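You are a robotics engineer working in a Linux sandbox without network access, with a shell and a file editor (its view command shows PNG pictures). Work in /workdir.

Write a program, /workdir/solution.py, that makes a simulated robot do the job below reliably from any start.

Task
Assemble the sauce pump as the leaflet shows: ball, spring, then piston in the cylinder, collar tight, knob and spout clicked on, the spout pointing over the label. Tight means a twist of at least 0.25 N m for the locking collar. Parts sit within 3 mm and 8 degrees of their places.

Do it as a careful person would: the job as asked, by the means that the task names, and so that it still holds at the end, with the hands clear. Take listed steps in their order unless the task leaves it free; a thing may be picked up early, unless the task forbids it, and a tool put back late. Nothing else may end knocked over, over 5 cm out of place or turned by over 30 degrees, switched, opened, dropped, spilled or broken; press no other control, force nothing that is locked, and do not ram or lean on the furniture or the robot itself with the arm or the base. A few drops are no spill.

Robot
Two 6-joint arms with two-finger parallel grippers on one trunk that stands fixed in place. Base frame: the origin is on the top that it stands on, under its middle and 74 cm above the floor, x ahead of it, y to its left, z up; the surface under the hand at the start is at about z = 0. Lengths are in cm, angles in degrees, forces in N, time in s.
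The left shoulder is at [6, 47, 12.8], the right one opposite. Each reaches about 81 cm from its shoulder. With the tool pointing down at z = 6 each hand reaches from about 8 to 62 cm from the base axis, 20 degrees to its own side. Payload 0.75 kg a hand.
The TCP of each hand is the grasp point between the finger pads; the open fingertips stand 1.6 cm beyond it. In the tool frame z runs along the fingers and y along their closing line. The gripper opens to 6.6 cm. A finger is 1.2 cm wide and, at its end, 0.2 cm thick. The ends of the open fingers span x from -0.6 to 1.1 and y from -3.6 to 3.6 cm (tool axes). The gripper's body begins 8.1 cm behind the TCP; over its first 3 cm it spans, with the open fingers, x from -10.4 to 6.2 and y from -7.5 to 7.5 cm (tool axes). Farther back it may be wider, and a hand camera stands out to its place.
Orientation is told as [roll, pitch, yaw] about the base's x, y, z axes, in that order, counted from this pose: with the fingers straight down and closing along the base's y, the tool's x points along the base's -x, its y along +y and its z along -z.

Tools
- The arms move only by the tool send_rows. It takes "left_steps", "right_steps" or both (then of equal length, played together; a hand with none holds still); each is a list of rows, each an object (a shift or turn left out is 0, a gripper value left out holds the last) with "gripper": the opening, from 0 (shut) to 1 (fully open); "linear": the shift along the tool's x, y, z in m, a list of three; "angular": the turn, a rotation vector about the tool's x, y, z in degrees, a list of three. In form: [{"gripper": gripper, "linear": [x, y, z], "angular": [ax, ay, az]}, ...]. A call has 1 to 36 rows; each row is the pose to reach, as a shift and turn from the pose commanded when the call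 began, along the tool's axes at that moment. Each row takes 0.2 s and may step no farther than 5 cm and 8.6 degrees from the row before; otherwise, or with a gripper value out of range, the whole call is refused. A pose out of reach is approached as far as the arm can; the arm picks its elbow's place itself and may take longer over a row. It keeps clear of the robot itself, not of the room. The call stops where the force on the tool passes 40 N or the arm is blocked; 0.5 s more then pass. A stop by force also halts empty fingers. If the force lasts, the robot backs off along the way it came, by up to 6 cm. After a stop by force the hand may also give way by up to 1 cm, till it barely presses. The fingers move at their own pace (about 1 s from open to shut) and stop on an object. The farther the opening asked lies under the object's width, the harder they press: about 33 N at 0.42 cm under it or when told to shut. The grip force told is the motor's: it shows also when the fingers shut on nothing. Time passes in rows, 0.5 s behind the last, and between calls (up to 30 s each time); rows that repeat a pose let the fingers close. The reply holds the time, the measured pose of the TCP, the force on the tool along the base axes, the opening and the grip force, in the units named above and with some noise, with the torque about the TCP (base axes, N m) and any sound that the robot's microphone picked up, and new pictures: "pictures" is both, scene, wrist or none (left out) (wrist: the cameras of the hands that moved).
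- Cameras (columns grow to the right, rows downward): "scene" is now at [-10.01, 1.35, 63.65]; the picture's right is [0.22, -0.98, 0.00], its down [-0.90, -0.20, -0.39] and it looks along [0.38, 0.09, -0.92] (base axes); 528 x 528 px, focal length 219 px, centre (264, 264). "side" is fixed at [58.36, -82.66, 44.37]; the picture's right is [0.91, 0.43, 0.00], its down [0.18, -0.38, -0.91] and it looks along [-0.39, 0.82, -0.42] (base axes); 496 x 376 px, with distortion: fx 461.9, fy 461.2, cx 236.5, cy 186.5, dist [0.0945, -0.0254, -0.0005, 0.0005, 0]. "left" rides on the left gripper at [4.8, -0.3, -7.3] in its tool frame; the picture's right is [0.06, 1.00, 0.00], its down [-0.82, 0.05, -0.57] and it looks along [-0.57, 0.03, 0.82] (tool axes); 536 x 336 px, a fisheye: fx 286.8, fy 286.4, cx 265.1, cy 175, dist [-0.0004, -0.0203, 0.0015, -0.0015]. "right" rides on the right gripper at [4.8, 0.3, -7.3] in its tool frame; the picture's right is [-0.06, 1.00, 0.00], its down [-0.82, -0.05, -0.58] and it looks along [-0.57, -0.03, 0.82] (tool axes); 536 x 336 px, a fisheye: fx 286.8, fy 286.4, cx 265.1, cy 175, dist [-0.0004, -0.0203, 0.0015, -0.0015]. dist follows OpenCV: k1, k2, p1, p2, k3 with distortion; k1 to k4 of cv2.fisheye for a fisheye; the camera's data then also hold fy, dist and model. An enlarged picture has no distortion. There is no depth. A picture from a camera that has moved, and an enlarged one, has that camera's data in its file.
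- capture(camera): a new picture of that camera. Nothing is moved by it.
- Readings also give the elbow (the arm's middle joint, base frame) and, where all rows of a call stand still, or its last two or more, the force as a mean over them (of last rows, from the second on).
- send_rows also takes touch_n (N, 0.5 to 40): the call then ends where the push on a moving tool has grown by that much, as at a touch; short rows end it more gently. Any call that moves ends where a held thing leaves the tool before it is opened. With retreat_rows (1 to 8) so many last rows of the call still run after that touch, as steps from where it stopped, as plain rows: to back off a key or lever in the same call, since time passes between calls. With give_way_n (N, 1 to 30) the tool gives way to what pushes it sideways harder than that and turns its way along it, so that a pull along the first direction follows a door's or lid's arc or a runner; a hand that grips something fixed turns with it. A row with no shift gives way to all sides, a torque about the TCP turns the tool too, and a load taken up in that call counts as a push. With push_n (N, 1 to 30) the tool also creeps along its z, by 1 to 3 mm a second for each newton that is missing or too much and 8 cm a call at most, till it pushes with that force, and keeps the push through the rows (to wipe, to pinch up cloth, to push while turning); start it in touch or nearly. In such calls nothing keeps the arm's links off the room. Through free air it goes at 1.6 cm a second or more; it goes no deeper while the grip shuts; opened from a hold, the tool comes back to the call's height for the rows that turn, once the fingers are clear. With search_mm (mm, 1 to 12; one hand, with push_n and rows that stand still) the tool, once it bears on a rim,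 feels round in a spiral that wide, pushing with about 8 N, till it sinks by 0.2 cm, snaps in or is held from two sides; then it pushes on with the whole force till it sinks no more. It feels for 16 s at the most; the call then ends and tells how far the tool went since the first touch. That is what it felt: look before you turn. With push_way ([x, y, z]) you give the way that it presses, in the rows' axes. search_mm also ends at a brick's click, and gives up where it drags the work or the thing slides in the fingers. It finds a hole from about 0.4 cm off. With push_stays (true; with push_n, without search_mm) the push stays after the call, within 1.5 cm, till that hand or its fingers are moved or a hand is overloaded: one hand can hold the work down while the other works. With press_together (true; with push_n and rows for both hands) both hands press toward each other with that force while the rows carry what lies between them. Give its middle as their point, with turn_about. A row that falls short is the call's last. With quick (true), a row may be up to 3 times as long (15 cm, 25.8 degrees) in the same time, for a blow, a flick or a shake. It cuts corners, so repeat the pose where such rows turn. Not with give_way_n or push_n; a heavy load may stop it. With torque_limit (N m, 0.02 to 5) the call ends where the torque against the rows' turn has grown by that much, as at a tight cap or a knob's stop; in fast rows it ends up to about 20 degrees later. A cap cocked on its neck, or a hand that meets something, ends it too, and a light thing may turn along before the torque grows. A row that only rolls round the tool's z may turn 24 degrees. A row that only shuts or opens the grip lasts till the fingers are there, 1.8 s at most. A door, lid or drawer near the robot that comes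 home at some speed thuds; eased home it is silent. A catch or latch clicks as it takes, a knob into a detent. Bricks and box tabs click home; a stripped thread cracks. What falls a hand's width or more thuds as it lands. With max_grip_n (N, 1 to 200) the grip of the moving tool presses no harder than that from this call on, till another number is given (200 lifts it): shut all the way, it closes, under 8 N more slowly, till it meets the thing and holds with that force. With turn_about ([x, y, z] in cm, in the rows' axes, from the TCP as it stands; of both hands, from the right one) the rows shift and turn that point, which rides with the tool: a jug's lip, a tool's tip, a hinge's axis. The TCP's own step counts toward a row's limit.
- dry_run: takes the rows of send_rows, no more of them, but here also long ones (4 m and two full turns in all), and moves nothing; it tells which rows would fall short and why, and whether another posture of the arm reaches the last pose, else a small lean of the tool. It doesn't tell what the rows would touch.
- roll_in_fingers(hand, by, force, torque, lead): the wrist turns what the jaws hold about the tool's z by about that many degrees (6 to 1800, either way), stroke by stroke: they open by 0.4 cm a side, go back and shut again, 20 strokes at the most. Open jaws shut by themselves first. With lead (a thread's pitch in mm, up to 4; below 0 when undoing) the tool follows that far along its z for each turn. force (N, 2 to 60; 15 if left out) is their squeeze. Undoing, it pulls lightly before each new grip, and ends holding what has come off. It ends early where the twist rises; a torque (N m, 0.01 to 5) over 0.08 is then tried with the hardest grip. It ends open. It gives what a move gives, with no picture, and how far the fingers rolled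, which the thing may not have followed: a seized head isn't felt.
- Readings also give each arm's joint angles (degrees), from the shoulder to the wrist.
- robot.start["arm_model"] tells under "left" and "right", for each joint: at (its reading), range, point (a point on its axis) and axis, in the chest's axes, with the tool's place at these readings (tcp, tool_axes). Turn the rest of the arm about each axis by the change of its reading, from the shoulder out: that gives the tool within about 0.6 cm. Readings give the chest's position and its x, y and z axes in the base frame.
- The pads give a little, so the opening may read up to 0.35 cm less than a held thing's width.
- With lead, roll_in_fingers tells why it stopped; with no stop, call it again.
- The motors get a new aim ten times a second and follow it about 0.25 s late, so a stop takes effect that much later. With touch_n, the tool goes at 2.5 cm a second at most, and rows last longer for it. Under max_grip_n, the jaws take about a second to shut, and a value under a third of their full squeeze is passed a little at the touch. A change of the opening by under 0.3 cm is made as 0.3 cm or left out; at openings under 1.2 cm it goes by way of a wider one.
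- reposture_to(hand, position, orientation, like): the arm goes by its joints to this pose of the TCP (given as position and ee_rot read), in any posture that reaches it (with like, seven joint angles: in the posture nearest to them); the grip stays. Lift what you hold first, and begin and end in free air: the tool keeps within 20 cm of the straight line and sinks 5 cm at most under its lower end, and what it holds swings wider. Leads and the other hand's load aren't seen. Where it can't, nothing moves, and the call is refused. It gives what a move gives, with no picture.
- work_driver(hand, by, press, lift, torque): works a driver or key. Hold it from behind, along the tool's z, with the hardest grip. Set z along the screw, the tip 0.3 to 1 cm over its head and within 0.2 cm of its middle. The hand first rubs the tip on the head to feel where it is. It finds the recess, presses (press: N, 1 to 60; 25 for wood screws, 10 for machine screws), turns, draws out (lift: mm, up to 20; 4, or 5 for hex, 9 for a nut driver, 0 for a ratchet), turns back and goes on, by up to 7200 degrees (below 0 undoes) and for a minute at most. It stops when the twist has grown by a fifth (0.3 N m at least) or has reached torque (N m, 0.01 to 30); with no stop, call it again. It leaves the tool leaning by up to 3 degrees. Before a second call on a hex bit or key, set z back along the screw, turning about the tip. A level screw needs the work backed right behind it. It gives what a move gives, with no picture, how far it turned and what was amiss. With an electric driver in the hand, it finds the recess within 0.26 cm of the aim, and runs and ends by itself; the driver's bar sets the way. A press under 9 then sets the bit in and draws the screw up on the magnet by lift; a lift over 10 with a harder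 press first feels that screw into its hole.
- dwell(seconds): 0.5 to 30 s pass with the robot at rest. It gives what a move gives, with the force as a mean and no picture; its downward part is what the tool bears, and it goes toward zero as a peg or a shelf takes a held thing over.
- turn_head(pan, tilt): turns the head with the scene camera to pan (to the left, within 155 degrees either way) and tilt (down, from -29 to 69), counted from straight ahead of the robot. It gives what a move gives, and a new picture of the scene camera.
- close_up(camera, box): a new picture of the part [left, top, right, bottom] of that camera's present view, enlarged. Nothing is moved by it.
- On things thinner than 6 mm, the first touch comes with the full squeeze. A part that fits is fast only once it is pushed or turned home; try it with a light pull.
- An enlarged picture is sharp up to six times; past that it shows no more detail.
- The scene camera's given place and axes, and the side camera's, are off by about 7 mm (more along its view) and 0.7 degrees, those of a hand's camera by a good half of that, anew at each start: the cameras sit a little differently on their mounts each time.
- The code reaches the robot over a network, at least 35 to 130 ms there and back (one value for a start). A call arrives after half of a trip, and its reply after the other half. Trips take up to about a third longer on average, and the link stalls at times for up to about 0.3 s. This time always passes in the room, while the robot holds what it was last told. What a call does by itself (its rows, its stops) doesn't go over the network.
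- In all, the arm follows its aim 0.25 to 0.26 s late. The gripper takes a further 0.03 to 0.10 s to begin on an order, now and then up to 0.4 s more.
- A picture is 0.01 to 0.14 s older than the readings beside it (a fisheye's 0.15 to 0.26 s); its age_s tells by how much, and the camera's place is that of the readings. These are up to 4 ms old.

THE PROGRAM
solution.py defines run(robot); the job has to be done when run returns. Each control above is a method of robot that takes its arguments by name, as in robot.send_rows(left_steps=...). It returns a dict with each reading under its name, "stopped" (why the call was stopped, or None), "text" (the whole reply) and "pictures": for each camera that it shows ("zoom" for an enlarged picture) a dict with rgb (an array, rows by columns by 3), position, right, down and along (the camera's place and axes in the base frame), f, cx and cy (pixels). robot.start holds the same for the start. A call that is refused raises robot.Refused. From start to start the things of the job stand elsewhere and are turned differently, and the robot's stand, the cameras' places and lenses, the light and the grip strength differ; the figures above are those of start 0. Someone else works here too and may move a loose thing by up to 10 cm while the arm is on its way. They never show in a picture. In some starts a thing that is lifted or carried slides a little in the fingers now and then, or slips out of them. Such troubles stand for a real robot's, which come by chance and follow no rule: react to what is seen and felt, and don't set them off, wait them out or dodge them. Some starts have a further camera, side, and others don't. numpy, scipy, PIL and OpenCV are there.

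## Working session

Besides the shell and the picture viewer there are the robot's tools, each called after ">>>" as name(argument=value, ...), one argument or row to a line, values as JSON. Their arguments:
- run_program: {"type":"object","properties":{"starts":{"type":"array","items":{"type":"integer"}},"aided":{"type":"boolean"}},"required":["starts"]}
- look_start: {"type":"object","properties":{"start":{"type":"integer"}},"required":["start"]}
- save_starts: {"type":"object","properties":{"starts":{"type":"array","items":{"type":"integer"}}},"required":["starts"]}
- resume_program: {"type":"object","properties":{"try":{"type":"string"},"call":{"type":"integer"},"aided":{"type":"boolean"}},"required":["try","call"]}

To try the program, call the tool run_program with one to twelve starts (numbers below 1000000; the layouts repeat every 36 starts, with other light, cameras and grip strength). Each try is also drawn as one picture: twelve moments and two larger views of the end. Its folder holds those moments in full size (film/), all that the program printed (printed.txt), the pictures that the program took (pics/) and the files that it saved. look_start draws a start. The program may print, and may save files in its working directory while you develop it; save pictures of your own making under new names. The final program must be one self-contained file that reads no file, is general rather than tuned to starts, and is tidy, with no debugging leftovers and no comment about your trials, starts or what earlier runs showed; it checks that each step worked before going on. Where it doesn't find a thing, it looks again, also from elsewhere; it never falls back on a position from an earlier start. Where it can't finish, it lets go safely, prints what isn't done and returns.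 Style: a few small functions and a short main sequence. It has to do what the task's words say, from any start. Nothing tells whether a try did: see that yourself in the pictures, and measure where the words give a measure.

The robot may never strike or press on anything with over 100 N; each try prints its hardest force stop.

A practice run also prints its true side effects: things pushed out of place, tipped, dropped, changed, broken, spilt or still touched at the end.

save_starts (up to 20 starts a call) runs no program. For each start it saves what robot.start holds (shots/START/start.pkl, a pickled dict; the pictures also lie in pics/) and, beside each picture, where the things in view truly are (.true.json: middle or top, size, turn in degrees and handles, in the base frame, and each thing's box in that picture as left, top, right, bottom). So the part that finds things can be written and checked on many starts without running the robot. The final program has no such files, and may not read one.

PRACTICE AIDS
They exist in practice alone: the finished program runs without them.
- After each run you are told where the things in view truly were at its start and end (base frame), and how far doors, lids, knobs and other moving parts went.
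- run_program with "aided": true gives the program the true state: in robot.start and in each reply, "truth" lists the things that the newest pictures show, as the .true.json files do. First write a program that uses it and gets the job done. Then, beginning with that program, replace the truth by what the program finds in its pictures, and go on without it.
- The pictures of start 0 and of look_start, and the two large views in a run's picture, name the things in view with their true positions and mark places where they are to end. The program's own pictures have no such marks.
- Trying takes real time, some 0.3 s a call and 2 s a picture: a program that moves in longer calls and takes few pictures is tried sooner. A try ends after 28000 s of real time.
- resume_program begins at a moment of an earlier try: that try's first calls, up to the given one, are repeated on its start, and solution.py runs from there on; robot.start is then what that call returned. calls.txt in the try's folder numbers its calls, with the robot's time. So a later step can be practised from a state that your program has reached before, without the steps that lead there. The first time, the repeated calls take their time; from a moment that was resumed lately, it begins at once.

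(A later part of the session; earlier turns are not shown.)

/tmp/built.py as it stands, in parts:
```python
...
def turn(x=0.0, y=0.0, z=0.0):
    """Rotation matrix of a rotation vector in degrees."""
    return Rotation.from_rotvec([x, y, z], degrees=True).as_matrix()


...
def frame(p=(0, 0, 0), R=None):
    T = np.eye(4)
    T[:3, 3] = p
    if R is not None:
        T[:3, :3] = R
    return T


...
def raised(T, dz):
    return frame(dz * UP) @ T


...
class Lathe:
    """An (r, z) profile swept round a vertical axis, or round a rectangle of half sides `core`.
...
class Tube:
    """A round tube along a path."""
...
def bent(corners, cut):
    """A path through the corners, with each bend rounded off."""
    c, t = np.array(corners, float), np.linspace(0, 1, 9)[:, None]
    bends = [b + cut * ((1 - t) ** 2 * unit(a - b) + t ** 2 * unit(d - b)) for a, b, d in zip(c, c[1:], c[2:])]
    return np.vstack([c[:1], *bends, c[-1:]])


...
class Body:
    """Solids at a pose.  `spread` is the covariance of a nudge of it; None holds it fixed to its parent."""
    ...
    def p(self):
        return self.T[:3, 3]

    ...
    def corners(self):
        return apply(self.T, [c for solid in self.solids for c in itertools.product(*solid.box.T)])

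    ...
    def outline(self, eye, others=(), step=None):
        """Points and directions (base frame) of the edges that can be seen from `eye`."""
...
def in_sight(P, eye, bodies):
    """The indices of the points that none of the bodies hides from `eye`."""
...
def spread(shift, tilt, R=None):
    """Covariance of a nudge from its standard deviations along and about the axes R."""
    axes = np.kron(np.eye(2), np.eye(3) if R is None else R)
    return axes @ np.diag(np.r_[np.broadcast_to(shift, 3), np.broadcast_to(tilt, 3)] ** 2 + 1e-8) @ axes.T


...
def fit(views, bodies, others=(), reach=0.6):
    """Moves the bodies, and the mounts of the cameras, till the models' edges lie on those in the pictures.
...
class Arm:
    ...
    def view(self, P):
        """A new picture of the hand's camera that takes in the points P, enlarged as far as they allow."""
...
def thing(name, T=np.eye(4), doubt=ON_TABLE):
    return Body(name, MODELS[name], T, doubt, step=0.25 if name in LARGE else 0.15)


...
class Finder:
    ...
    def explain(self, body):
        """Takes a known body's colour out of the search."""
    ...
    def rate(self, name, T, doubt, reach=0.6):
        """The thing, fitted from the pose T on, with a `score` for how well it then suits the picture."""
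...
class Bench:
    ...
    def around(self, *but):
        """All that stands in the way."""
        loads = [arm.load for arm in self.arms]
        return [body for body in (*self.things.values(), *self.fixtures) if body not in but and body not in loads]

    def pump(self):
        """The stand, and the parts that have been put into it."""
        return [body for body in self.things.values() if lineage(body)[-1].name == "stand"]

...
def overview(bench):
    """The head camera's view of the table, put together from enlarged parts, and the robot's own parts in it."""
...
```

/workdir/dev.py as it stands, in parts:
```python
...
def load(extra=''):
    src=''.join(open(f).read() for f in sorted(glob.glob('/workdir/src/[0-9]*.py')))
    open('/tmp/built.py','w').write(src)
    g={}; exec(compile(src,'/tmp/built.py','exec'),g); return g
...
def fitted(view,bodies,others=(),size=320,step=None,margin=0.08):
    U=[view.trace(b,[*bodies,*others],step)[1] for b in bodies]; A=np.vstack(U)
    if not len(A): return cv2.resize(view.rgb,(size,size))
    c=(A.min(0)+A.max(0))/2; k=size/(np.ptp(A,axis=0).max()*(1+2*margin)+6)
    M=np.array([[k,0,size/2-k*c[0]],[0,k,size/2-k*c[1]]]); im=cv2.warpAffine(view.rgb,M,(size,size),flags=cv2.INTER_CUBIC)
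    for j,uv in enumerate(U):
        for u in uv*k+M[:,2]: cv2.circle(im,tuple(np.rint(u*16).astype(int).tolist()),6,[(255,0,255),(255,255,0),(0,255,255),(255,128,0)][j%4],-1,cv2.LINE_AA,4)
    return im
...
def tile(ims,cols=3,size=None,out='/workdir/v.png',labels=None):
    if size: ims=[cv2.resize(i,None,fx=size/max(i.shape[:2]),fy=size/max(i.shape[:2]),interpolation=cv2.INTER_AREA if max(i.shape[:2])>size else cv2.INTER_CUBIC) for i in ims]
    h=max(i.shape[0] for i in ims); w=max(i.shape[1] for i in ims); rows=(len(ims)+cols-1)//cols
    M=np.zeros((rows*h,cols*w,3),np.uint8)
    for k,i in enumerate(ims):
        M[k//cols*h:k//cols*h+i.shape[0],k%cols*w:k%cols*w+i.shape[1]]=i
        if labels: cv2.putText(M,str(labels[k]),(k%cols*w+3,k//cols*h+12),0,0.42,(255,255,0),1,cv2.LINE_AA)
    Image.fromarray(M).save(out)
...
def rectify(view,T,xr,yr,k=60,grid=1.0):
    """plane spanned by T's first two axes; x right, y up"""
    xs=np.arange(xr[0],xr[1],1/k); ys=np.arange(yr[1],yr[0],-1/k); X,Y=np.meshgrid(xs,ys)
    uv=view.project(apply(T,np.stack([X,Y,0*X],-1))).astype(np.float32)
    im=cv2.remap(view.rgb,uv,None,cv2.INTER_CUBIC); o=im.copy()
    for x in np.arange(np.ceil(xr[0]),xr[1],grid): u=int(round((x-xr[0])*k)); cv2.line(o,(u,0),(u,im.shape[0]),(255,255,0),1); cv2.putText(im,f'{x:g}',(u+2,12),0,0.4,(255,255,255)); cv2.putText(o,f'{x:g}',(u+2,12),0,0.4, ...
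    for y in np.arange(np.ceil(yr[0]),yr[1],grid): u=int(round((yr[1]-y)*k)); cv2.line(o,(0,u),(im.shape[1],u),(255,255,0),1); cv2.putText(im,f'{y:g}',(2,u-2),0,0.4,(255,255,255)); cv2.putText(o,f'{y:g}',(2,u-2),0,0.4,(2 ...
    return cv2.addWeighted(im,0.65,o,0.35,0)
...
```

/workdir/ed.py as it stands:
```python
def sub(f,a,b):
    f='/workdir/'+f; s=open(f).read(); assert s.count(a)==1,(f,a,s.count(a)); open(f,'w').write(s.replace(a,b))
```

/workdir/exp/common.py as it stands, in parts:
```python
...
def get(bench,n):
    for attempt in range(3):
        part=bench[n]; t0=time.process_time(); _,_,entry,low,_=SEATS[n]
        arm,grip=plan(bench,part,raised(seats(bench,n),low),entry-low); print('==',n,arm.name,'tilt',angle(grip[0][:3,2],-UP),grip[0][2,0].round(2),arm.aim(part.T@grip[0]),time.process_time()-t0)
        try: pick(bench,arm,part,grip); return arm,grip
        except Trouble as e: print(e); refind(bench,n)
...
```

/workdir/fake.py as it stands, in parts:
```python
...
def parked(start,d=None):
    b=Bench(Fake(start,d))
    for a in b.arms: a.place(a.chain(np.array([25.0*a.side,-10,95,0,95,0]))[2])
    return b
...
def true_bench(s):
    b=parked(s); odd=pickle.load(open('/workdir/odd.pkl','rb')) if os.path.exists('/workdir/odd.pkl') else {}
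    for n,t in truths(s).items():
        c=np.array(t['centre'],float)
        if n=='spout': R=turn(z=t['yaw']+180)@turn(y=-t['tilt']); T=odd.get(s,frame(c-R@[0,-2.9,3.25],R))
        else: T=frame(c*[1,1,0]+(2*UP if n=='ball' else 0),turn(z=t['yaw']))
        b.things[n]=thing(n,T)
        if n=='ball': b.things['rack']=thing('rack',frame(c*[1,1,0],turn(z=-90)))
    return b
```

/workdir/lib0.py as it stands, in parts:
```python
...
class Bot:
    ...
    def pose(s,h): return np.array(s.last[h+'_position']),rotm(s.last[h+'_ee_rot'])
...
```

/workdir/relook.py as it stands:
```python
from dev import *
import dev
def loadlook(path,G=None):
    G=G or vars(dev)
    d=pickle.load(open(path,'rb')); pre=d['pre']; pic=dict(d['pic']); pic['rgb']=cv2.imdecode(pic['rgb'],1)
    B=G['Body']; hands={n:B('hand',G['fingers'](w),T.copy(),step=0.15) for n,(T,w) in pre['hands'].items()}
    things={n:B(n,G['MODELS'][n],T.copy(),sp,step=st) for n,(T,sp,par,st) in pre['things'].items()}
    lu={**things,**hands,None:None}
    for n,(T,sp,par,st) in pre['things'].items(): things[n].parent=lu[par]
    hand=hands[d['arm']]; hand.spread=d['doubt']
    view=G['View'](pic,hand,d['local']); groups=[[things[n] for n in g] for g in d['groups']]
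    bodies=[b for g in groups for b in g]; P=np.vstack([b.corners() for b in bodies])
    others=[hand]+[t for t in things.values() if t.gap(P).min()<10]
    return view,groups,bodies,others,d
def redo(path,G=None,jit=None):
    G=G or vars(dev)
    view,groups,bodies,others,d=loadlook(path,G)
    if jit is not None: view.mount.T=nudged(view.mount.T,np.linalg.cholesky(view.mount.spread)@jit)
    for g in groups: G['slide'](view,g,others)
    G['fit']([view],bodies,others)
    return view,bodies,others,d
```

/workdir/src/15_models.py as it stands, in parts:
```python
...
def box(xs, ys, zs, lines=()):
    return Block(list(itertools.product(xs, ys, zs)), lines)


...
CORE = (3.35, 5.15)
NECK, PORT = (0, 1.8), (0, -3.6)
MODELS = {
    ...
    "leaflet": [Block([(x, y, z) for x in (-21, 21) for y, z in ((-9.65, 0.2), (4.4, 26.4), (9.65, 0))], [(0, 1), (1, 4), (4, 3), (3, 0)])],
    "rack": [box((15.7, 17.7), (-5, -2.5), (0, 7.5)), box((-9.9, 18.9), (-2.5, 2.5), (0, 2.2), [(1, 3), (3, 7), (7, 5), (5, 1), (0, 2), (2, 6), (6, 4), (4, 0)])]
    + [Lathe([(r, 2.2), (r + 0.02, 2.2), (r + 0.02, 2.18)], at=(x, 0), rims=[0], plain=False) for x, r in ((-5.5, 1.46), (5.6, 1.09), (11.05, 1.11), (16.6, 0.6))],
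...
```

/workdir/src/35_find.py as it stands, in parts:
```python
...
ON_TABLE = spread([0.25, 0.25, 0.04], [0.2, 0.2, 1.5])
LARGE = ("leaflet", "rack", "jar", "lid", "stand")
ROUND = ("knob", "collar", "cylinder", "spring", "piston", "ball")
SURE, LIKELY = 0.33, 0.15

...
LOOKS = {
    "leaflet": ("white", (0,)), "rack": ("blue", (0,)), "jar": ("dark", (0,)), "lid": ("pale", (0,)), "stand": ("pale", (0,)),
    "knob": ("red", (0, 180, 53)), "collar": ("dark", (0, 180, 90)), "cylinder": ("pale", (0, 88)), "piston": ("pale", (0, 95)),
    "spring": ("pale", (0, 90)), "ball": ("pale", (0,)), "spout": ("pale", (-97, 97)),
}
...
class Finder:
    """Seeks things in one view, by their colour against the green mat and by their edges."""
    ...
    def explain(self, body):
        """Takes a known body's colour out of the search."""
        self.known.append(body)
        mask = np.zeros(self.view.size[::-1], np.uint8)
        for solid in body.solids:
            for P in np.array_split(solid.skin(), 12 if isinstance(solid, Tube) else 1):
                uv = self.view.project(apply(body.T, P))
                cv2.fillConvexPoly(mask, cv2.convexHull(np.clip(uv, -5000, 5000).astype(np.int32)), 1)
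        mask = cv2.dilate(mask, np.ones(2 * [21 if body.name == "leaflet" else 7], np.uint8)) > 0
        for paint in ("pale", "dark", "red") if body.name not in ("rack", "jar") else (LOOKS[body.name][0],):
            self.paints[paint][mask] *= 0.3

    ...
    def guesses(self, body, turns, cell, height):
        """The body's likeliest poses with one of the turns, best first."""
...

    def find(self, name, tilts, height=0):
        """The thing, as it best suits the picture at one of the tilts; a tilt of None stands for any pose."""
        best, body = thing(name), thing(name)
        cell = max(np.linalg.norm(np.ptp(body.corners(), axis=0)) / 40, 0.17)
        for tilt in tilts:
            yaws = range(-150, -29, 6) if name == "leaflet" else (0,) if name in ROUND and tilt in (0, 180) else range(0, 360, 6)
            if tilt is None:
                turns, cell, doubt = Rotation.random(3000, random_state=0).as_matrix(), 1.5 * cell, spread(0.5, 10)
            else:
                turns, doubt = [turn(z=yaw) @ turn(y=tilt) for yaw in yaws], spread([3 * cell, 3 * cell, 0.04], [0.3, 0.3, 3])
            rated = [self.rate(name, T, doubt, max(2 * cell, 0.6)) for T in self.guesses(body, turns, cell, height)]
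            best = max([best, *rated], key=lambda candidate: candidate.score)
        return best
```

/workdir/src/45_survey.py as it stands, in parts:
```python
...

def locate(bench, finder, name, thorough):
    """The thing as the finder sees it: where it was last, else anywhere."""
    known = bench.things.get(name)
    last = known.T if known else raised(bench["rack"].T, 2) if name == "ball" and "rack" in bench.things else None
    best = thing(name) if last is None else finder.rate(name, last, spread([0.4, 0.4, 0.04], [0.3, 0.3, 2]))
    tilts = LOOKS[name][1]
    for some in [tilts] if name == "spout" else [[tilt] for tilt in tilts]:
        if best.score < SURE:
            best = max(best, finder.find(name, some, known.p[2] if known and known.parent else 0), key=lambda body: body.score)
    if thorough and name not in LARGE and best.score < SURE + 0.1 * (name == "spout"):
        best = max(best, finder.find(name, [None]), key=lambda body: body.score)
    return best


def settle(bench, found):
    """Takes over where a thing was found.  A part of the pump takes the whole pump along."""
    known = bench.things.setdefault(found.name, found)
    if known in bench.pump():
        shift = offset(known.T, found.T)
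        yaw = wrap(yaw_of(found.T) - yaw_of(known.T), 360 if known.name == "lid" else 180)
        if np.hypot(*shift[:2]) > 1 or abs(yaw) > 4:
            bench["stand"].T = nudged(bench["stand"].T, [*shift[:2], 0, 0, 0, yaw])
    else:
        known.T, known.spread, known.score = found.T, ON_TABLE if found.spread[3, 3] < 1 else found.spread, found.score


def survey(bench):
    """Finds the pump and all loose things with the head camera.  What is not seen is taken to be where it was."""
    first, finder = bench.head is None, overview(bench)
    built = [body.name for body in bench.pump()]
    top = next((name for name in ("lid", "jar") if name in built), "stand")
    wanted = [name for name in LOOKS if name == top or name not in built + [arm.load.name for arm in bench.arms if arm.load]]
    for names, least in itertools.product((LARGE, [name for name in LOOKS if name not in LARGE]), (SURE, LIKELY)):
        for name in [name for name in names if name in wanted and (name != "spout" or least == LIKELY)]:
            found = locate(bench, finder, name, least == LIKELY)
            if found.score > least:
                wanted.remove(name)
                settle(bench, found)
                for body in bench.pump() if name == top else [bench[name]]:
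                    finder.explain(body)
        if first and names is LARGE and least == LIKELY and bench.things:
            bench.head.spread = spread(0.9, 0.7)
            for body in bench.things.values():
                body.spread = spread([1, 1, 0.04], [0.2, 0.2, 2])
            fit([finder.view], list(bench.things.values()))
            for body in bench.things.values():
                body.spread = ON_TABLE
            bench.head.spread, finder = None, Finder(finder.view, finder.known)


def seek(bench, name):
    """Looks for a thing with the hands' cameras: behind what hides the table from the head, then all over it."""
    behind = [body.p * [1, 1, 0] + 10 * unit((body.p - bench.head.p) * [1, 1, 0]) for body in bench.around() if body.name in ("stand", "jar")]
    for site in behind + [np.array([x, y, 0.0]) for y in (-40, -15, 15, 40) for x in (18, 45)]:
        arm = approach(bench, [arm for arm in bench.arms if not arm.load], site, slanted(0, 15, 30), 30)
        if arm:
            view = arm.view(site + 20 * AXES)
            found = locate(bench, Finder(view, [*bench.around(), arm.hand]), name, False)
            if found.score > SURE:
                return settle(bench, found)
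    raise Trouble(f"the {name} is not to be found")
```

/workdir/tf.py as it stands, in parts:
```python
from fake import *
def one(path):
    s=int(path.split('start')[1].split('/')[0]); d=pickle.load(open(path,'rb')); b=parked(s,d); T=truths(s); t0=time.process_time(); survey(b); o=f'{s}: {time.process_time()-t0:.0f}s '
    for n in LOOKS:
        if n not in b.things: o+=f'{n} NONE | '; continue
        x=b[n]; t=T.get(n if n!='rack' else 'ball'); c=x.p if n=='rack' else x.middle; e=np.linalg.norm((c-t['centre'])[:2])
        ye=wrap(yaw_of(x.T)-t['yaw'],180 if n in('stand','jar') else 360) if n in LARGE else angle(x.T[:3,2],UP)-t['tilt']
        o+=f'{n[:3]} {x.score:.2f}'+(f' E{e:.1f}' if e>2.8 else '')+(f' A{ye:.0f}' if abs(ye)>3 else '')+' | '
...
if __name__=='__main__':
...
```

View /workdir/v.png

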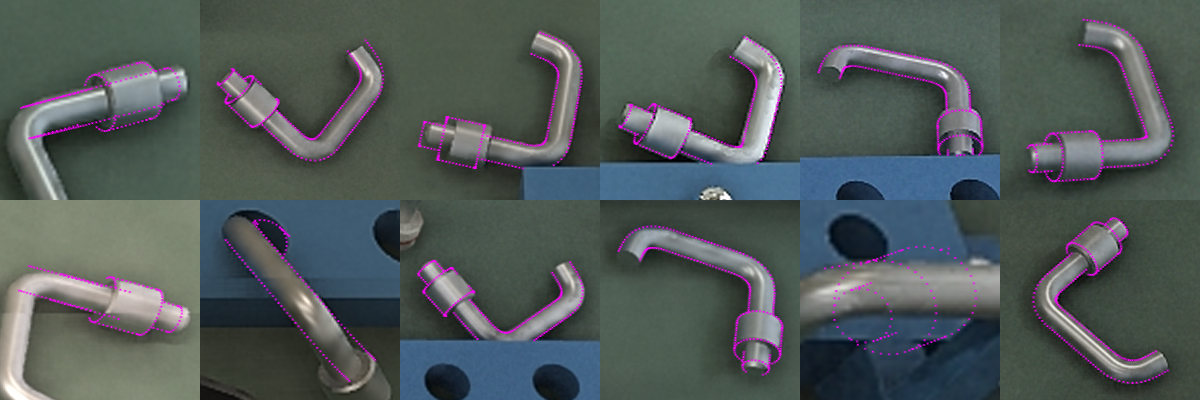

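```bash
cd /workdir && cat > t1.py <<'EOF'
from fake import *
ims=[]
for s in (0,1,3,5,6,7):
    d=pickle.load(open(f'runs/029_start{s}/d.pkl','rb')); b=parked(s,d); F=overview(b); H,B=pickle.load(open(f'runs/029_start{s}/found.pkl','rb')); b.head.T=H
    b.things={n:thing(n,T) for n,T in B}
    F.explain(b['rack'])
    x=F.rate('ball',raised(b['rack'].T,2),spread([0.4,0.4,0.04],[0.3,0.3,2])); print(s,x.match,x.seen,x.score,x.p-b['rack'].p,b['ball'].p-b['rack'].p)
    ims.append(fitted(F.view,[x],[b['rack']],200,margin=0.5))
    sp=b['spout']; P=sp.outline(F.view.eye)[0]; print([(o.name,len(P)-len(in_sight(P,F.view.eye,[o]))) for o in b.around(sp) if len(in_sight(P,F.view.eye,[o]))<len(P)])
tile(ims,6)
EOF
OMP_NUM_THREADS=1 python3 t1.py
```

```text
0 0.5718674843571028 68 0.57186747 [-0.01 -0.48  2.  ] [-0.01 -0.48  2.  ]
[]
1 0.22658130921140554 68 0.08932412 [-0.28  0.04  2.  ] [-12.56   2.69  -0.01]
[('ball', 6)]
3 0.18339635518871014 68 0.09169818 [-0.29  0.01  2.  ] [ 8.5   9.14 -0.05]
[]
5 0.21631112122766288 68 0.16080047 [ 0.3  -0.04  2.  ] [-4.6  -8.28 -0.01]
[('rack', 39)]
6 0.21899539884890848 68 0.10159189 [-0.27  0.07  2.  ] [ 6.64 -7.4  -0.03]
[('rack', 17), ('ball', 5)]
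7 0.1884598329252215 68 0.094229914 [-0.05 -0.    2.  ] [-9.72 -6.78 -0.05]
[('ball', 1)]
```

View /workdir/v.png

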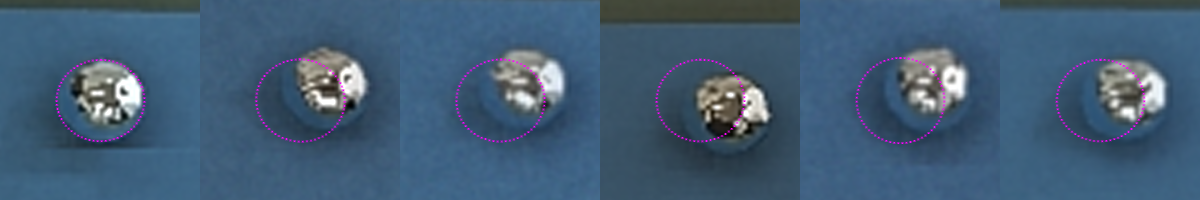

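```bash
cd /workdir && cat > t1.py <<'EOF'
from fake import *
ims=[]
for s in (1,3,7):
    d=pickle.load(open(f'runs/029_start{s}/d.pkl','rb')); b=parked(s,d); F=overview(b); H,B=pickle.load(open(f'runs/029_start{s}/found.pkl','rb')); b.head.T=H
    R=dict(B)['rack']; ims.append(rectify(F.view,raised(R,2.2),(-13,22),(-7,3.5),k=44))
tile(ims,1)
EOF
OMP_NUM_THREADS=1 python3 t1.py
```

```text
(no output)
```

View /workdir/v.png

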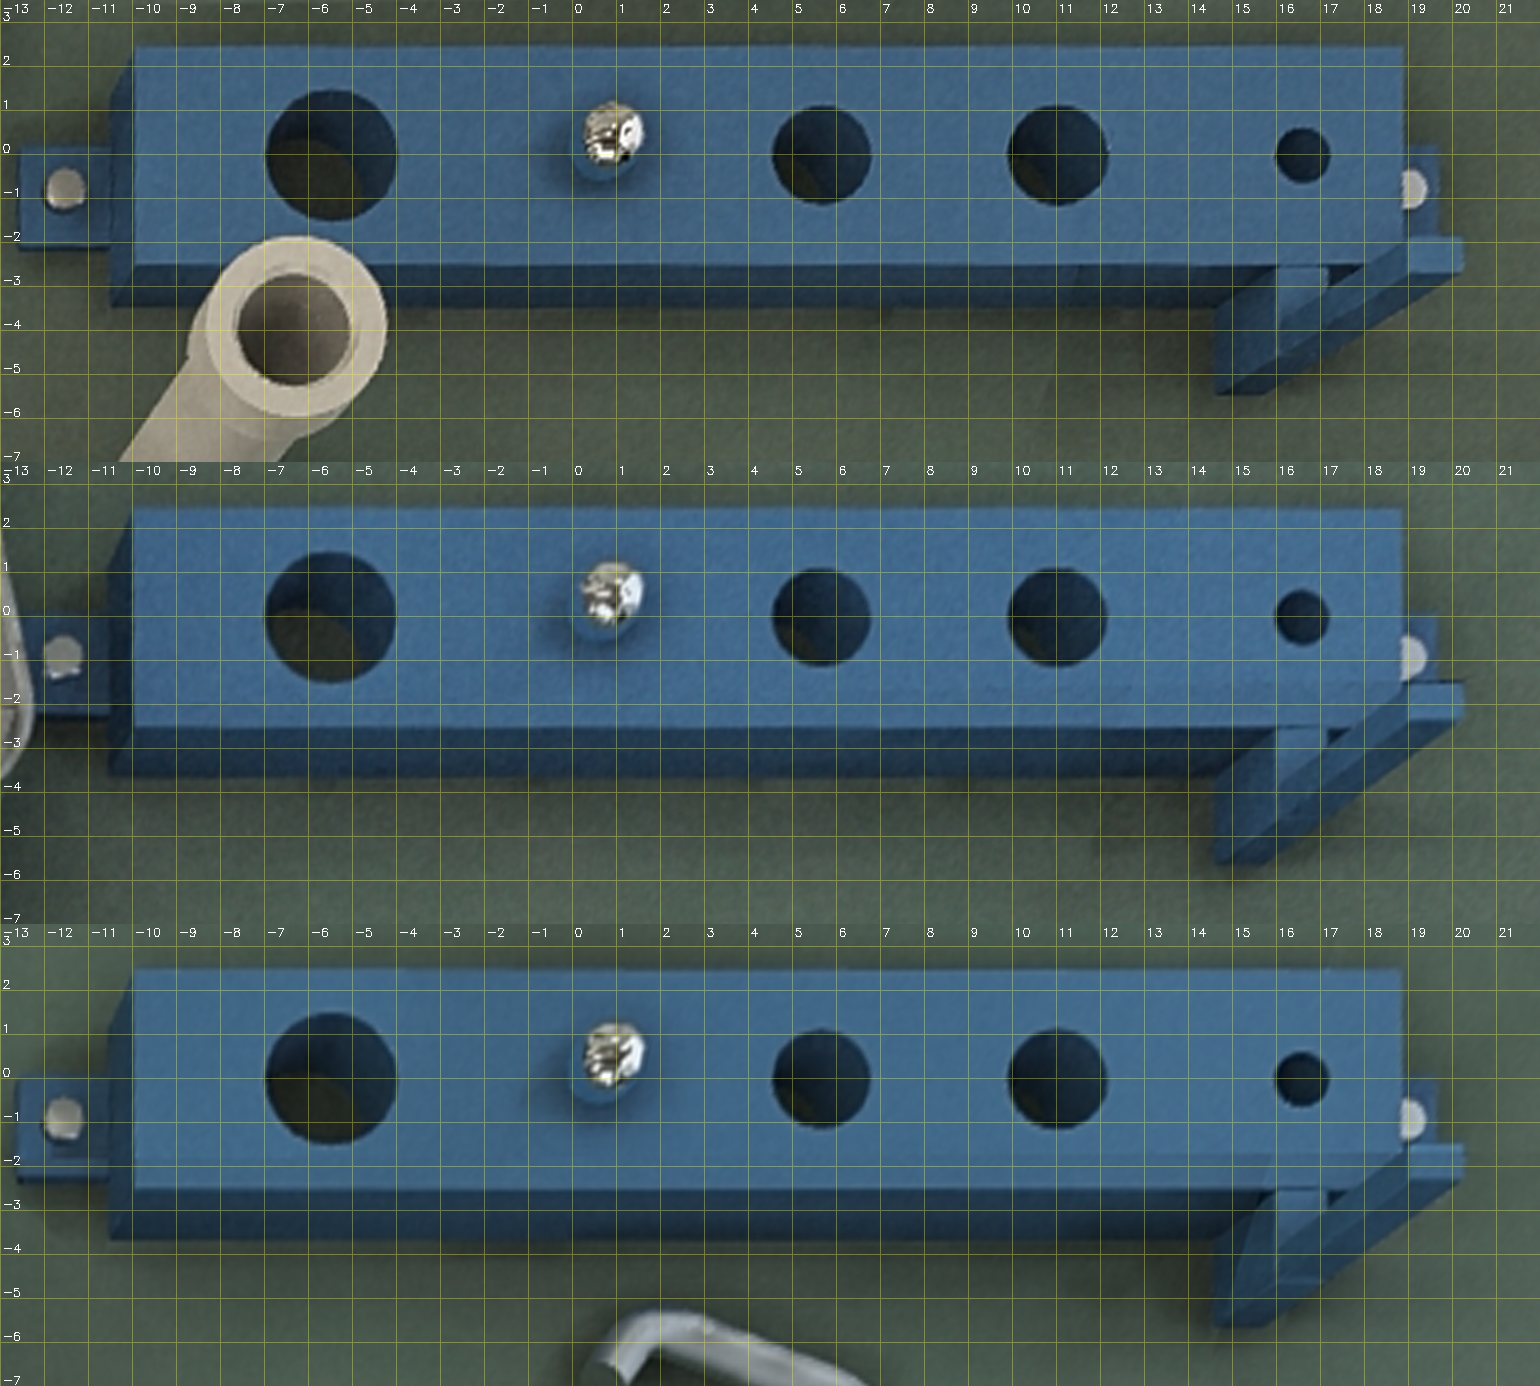

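```bash
cd /workdir && python3 - <<'EOF'
from ed import sub
sub('src/15_models.py','''    "rack": [box((15.7, 17.7), (-5, -2.5), (0, 7.5)), box((-9.9, 18.9),''','''    "rack": [box((16, 17.2), (-4.6, -3.8), (0, 6.6)), box((16, 17.2), (-3.8, -2.5), (0, 2.2)), box((-12.4, 21.3), (-1.1, 1.1), (0, 0.6)),
             box((-9.95, 18.85),''')
sub('src/15_models.py','''NECK, PORT = (0, 1.8), (0, -3.6)''','''NECK, PORT, DIMPLE = (0, 1.8), (0, -3.6), (0.5, 0, 2)''')
sub('src/35_find.py','''        for paint in ("pale", "dark", "red") if body.name not in ("rack", "jar") else (LOOKS[body.name][0],):
''','''        for paint in ("dark",) if body.name in ("jar", "foot", "arm", "hand") else ("blue",) if body.name == "rack" else ("pale", "dark", "red"):
''')
sub('src/35_find.py','''SURE, LIKELY =''','''SMALL = (*ROUND, "spout")
SURE, LIKELY =''')
s=open('src/45_survey.py').read()
a=s.index('def locate'); b=s.index('def settle'); c=s.index('def survey'); d=s.index('def seek')
s=s[:a]+'''def locate(bench, finder, name, thorough):
    """The thing as the finder sees it: where it was last, else anywhere."""
    known = bench.things.get(name)
    last = known.T if known else bench["rack"].T @ frame(DIMPLE) if name == "ball" and "rack" in bench.things else None
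    best = thing(name) if last is None else finder.rate(name, last, spread([0.4, 0.4, 0.04], [0.3, 0.3, 2]))
    if best.score > 0.8 * SURE:
        return best
    for tilt in (*LOOKS[name][1], None) if thorough and name in SMALL else LOOKS[name][1]:
        if best.score < SURE + 0.15 * (name == "spout"):
            found = finder.find(name, tilt, known.p[2] if known and known.parent else 0)
            best = found if found.score > best.score * (1.2 if tilt is None else 1) else best
    return best


'''+s[b:c]+'''def survey(bench):
    """Finds the pump and all loose things with the head camera.  What is not seen is taken to be where it was."""
    first, finder = bench.head is None, overview(bench)
    built = [body.name for body in bench.pump()]
    top = next((name for name in ("lid", "jar") if name in built), "stand")
    wanted = {top, *LOOKS.keys() - built} - {arm.load.name for arm in bench.arms if arm.load}
    for names, least in ((LARGE, SURE), (LARGE, LIKELY), (ROUND, SURE), (SMALL[::-1], LIKELY)):
        if first and names is ROUND and bench.things:
            finder = level_head(bench, finder)
        for name in filter(wanted.__contains__, names):
            found = locate(bench, finder, name, least == LIKELY)
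            if found.score > least:
                wanted.remove(name)
                settle(bench, found)
                for body in bench.pump() if name == top else [bench[name]]:
                    finder.explain(body)


def level_head(bench, finder):
    """Corrects the head camera's pose, so that the things found so far stand flat on the table."""
    things, bench.head.spread = list(bench.things.values()), spread(0.9, 0.7)
    for body in things:
        body.spread = spread([1, 1, 0.04], [0.2, 0.2, 2])
    fit([finder.view], things)
    for body in things:
        body.spread = ON_TABLE
    bench.head.spread = None
    return Finder(finder.view, finder.known)


'''+s[d:]
open('src/45_survey.py','w').write(s)
s=open('src/35_find.py').read()
s=s[:s.index('    def find(self')]+'''    def find(self, name, tilt, height=0):
        """The thing, as it best suits the picture when it rests at that tilt; a tilt of None stands for any pose."""
        body = thing(name)
        cell = max(np.linalg.norm(np.ptp(body.corners(), axis=0)) / 40, 0.17)
        yaws = range(-150, -29, 6) if name == "leaflet" else (0,) if name in ROUND and tilt in (0, 180) else range(0, 360, 6)
        if tilt is None:
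            turns, cell, doubt = Rotation.random(600 if name in ROUND else 3000, random_state=0).as_matrix(), 1.5 * cell, spread(0.5, 10)
        else:
            turns, doubt = [turn(z=yaw) @ turn(y=tilt) for yaw in yaws], spread([3 * cell, 3 * cell, 0.04], [0.3, 0.3, 3])
        rated = [self.rate(name, T, doubt, max(2 * cell, 0.6)) for T in self.guesses(body, turns, cell, height)]
        return max([body, *rated], key=lambda candidate: candidate.score)
'''
open('src/35_find.py','w').write(s)
sub('fake.py',"frame(c*[1,1,0],turn(z=-90)))","frame(c*[1,1,0]+[0,0.5,0],turn(z=-90)))")
EOF
export OMP_NUM_THREADS=1; python3 tf.py runs/029_start*/d.pkl
```

```text
1: 31s lea 0.81 | rac 0.77 | jar 0.70 | lid 0.78 | sta 0.61 | kno 0.76 | col 0.72 | cyl 0.64 | pis 0.59 | spr 0.67 | bal 0.42 | spo 0.48 A5 |  again 1s
0: 31s lea 0.69 | rac 0.81 | jar 0.69 | lid 0.41 | sta 0.65 | kno 0.73 | col 0.74 | cyl 0.69 | pis 0.60 | spr 0.66 | bal 0.57 | spo 0.33 |  again 1s
11: 12s lea 0.63 E2.9 | rac 0.70 | jar 0.66 | lid 0.41 | sta 0.67 | kno 0.75 | col 0.76 | cyl 0.43 | pis 0.50 | spr 0.71 | bal 0.47 | spo 0.52 |  again 1s
10: 29s lea 0.65 | rac 0.54 | jar 0.50 | lid 0.76 | sta 0.43 | kno 0.74 | col 0.72 | cyl 0.73 | pis 0.59 | spr 0.58 | bal 0.49 | spo 0.39 |  again 1s
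2: 29s lea 0.88 | rac 0.72 | jar 0.66 | lid 0.80 | sta 0.87 | kno 0.75 | col 0.67 | cyl 0.65 | pis 0.63 | spr 0.69 | bal 0.48 | spo 0.42 |  again 1s
3: 28s lea 0.82 | rac 0.80 | jar 0.66 | lid 0.58 | sta 0.71 | kno 0.75 | col 0.69 | cyl 0.71 | pis 0.57 | spr 0.55 | bal 0.42 | spo 0.38 |  again 1s
4: 28s lea 0.84 | rac 0.87 | jar 0.70 | lid 0.78 | sta 0.90 | kno 0.76 | col 0.72 | cyl 0.76 | pis 0.65 | spr 0.56 | bal 0.46 | spo 0.40 |  again 1s
6: 12s lea 0.85 | rac 0.78 | jar 0.67 | lid 0.69 | sta 0.88 | kno 0.74 | col 0.65 | cyl 0.42 | pis 0.60 | spr 0.64 | bal 0.42 | spo 0.50 |  again 1s
5: 27s lea 0.67 | rac 0.70 | jar 0.58 | lid 0.72 | sta 0.93 | kno 0.78 | col 0.74 | cyl 0.38 | pis 0.65 | spr 0.63 | bal 0.27 | spo 0.42 |  again 1s
8: 28s lea 0.61 | rac 0.68 | jar 0.68 | lid 0.71 | sta 0.89 | kno 0.69 | col 0.71 | cyl 0.75 | pis 0.65 | spr 0.69 | bal 0.40 | spo 0.47 E4.1 A33 |  again 1s
7: 29s lea 0.83 | rac 0.82 | jar 0.80 | lid 0.69 | sta 0.78 | kno 0.72 | col 0.71 | cyl 0.66 | pis 0.61 | spr 0.68 | bal 0.46 | spo 0.42 |  again 1s
9: 30s lea 0.75 | rac 0.71 | jar 0.69 | lid 0.72 | sta 0.69 | kno 0.74 | col 0.65 | cyl 0.66 | pis 0.64 | spr 0.63 | bal 0.50 | spo 0.45 |  again 1s
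```

View /workdir/v.png

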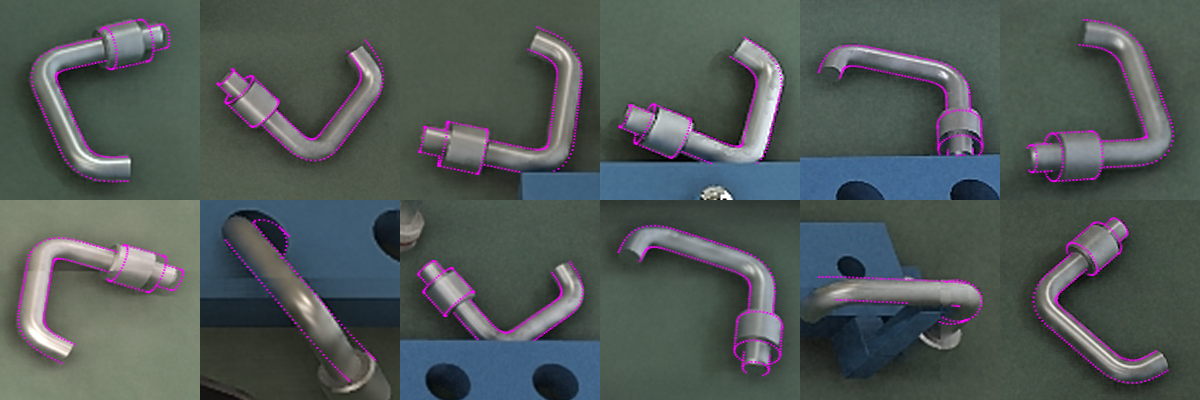

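```bash
cd /workdir && grep -H "spout:" runs/02[678]_start7/printed.txt | cut -c1-60; cat > t1.py <<'EOF'
from fake import *
from relook import *
from multiprocessing import Pool
cases=[]
for s in (0,1,2,3,4,6,7,9,10,11):
    d=pickle.load(open(f'runs/029_start{s}/d.pkl','rb')); b=parked(s,d); F=overview(b); H,B=pickle.load(open(f'runs/029_start{s}/found.pkl','rb')); b.head.T=H; B=dict(B)
    cases.append([F.view,B['spout'],[thing('rack',B['rack'])],spread([0.3,0.3,0.05],[2,2,3]),1])
for f in sorted(glob.glob('runs/02[678]_start7/look*.pkl')):
    v,bodies,others,d=redo(f); sp=[x for x in bodies if x.name=='spout']
    if sp and sp[0].match>0.3:
        v.mount.spread=None; cases.append([v,sp[0].T,[o for o in others+bodies if o is not sp[0]],spread(0.15,2),1]); print(f,sp[0].match,sp[0].seen)
P0=dict(h=6,a=5.88,b=6.28,e=4.1,cut=1.36,r=0.52,z0=1.05,z1=2.85,R=0.95,rs=0.54,ch=0.13)
def model(p): return [Lathe([(0,0),(p['rs']-0.12,0),(p['rs'],0.14),(p['rs'],p['z0']),(p['R'],p['z0']),(p['R'],p['z1']-p['ch']),(p['R']-p['ch'],p['z1']),(0,p['z1'])],rims=[2,4,5]),
   Tube(bent([(0,0,p['z1']),(0,0,p['h']),(0,-p['a'],p['h']),(0,-p['b'],p['e'])],p['cut']),p['r'])]
def score(p):
    m=model(p); out=[]
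    for v,T,o,sp,w in cases:
        x=Body('spout',m,T,sp,step=0.15); fit([v],[x],o,0.5); out.append(x.match)
    return out
p=dict(P0)
with Pool(2) as pool:
  for rnd,k in enumerate((0.12,0.06,0.04)):
    for key in p:
        ds=np.array([-2,-1,0,1,2])*k*(0.3 if key in('r','R','rs','ch') else 1)
        r=np.array(pool.map(score,[{**p,key:max(p[key]+d,0.01)} for d in ds])); m=r.mean(1); sm=np.convolve(np.r_[m[0]-0.01,m,m[-1]-0.01],[0.2,0.6,0.2],'valid'); p[key]=round(max(p[key]+ds[sm.argmax()],0.01),3)
    print(p,np.array(score(p)),flush=True)
m=model(p); ims=[]
for v,T,o,sp,w in cases:
    x=Body('spout',m,T,sp,step=0.15); fit([v],[x],o,0.5); ims.append(fitted(v,[x],o,260)); print(x.p[2].round(2),x.T[2,:3],end=' ')
tile(ims,6)
EOF
OMP_NUM_THREADS=1 python3 t1.py
```

```text
runs/026_start7/printed.txt: look0 #13 r ok hand[-0.11  0.04
runs/026_start7/printed.txt: look1 #16 r ok hand[-0.22  0.04
runs/026_start7/printed.txt: look2 #30 r ok hand[-0.03  0.12
runs/026_start7/printed.txt: look3 #36 r ok hand[-0.15  0.04
runs/026_start7/printed.txt: look4 #42 r ok hand[-0.2   0.02
runs/026_start7/printed.txt: look5 #49 r ok hand[-0.11  0.01
runs/027_start7/printed.txt: look0 #7 r ok hand[-0.01 -0.11 
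runs/028_start7/printed.txt: look0 #7 r ok hand[-0.1   0.   
runs/028_start7/printed.txt: look1 #10 r ok hand[-0.03  0.06
runs/026_start7/look000.pkl 0.40227590545935926 225
runs/026_start7/look001.pkl 0.4621072201425257 223
runs/026_start7/look002.pkl 0.4317383355222666 212
runs/026_start7/look003.pkl 0.500865150490718 217
runs/026_start7/look004.pkl 0.5197408406031856 183
runs/026_start7/look005.pkl 0.5209180288575248 180
runs/027_start7/look000.pkl 0.41647944026356515 180
runs/028_start7/look000.pkl 0.5337504749291533 137
runs/028_start7/look001.pkl 0.5670399682523687 131
{'h': np.float64(5.88), 'a': np.float64(5.88), 'b': np.float64(6.16), 'e': np.float64(4.22), 'cut': np.float64(1.36), 'r': np.float64(0.556), 'z0': np.float64(1.17), 'z1': np.float64(2.85), 'R': np.float64(0.95), 'rs': np.float64(0.576), 'ch': np.float64(0.13)} [0.39 0.45 0.5  0.42 0.44 0.58 0.49 0.52 0.46 0.64 0.51 0.57 0.56 0.59 0.62 0.61 0.62 0.61 0.61]
{'h': np.float64(5.88), 'a': np.float64(6.0), 'b': np.float64(6.16), 'e': np.float64(4.28), 'cut': np.float64(1.36), 'r': np.float64(0.538), 'z0': np.float64(1.23), 'z1': np.float64(2.91), 'R': np.float64(0.932), 'rs': np.float64(0.558), 'ch': np.float64(0.148)} [0.43 0.49 0.51 0.42 0.48 0.62 0.47 0.54 0.51 0.64 0.55 0.59 0.58 0.62 0.63 0.62 0.68 0.61 0.61]
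{'h': np.float64(5.88), 'a': np.float64(6.0), 'b': np.float64(6.16), 'e': np.float64(4.28), 'cut': np.float64(1.4), 'r': np.float64(0.538), 'z0': np.float64(1.23), 'z1': np.float64(2.91), 'R': np.float64(0.932), 'rs': np.float64(0.558), 'ch': np.float64(0.136)} [0.43 0.49 0.51 0.43 0.49 0.62 0.48 0.55 0.52 0.64 0.56 0.59 0.58 0.62 0.63 0.61 0.67 0.61 0.61]
1.27 [ 0.99  0.03 -0.13] 0.9 [ 0.98 -0.1  -0.17] 1.27 [ 0.99  0.01 -0.14] 1.26 [ 0.99  0.01 -0.11] 1.26 [ 0.99 -0.01 -0.12] 1.27 [ 0.99  0.01 -0.13] 1.26 [ 0.99  0.01 -0.12] 1.26 [ 0.99  0.   -0.14] 1.26 [ 0.99  0.03 -0.11] 1.28 [ 0.99 -0.02 -0.13] 1.1 [ 0.99 -0.02 -0.1 ] 1.29 [ 0.99  0.03 -0.14] 13.98 [0.03 0.01 1.  ] 12.67 [0.01 0.01 1.  ] 10.36 [0.03 0.01 1.  ] 10.22 [-0.02  0.04  1.  ] 10.07 [-0.04  0.    1.  ] 10.34 [-0.   -0.01  1.  ] 10.38 [0. 0. 1.] 
```

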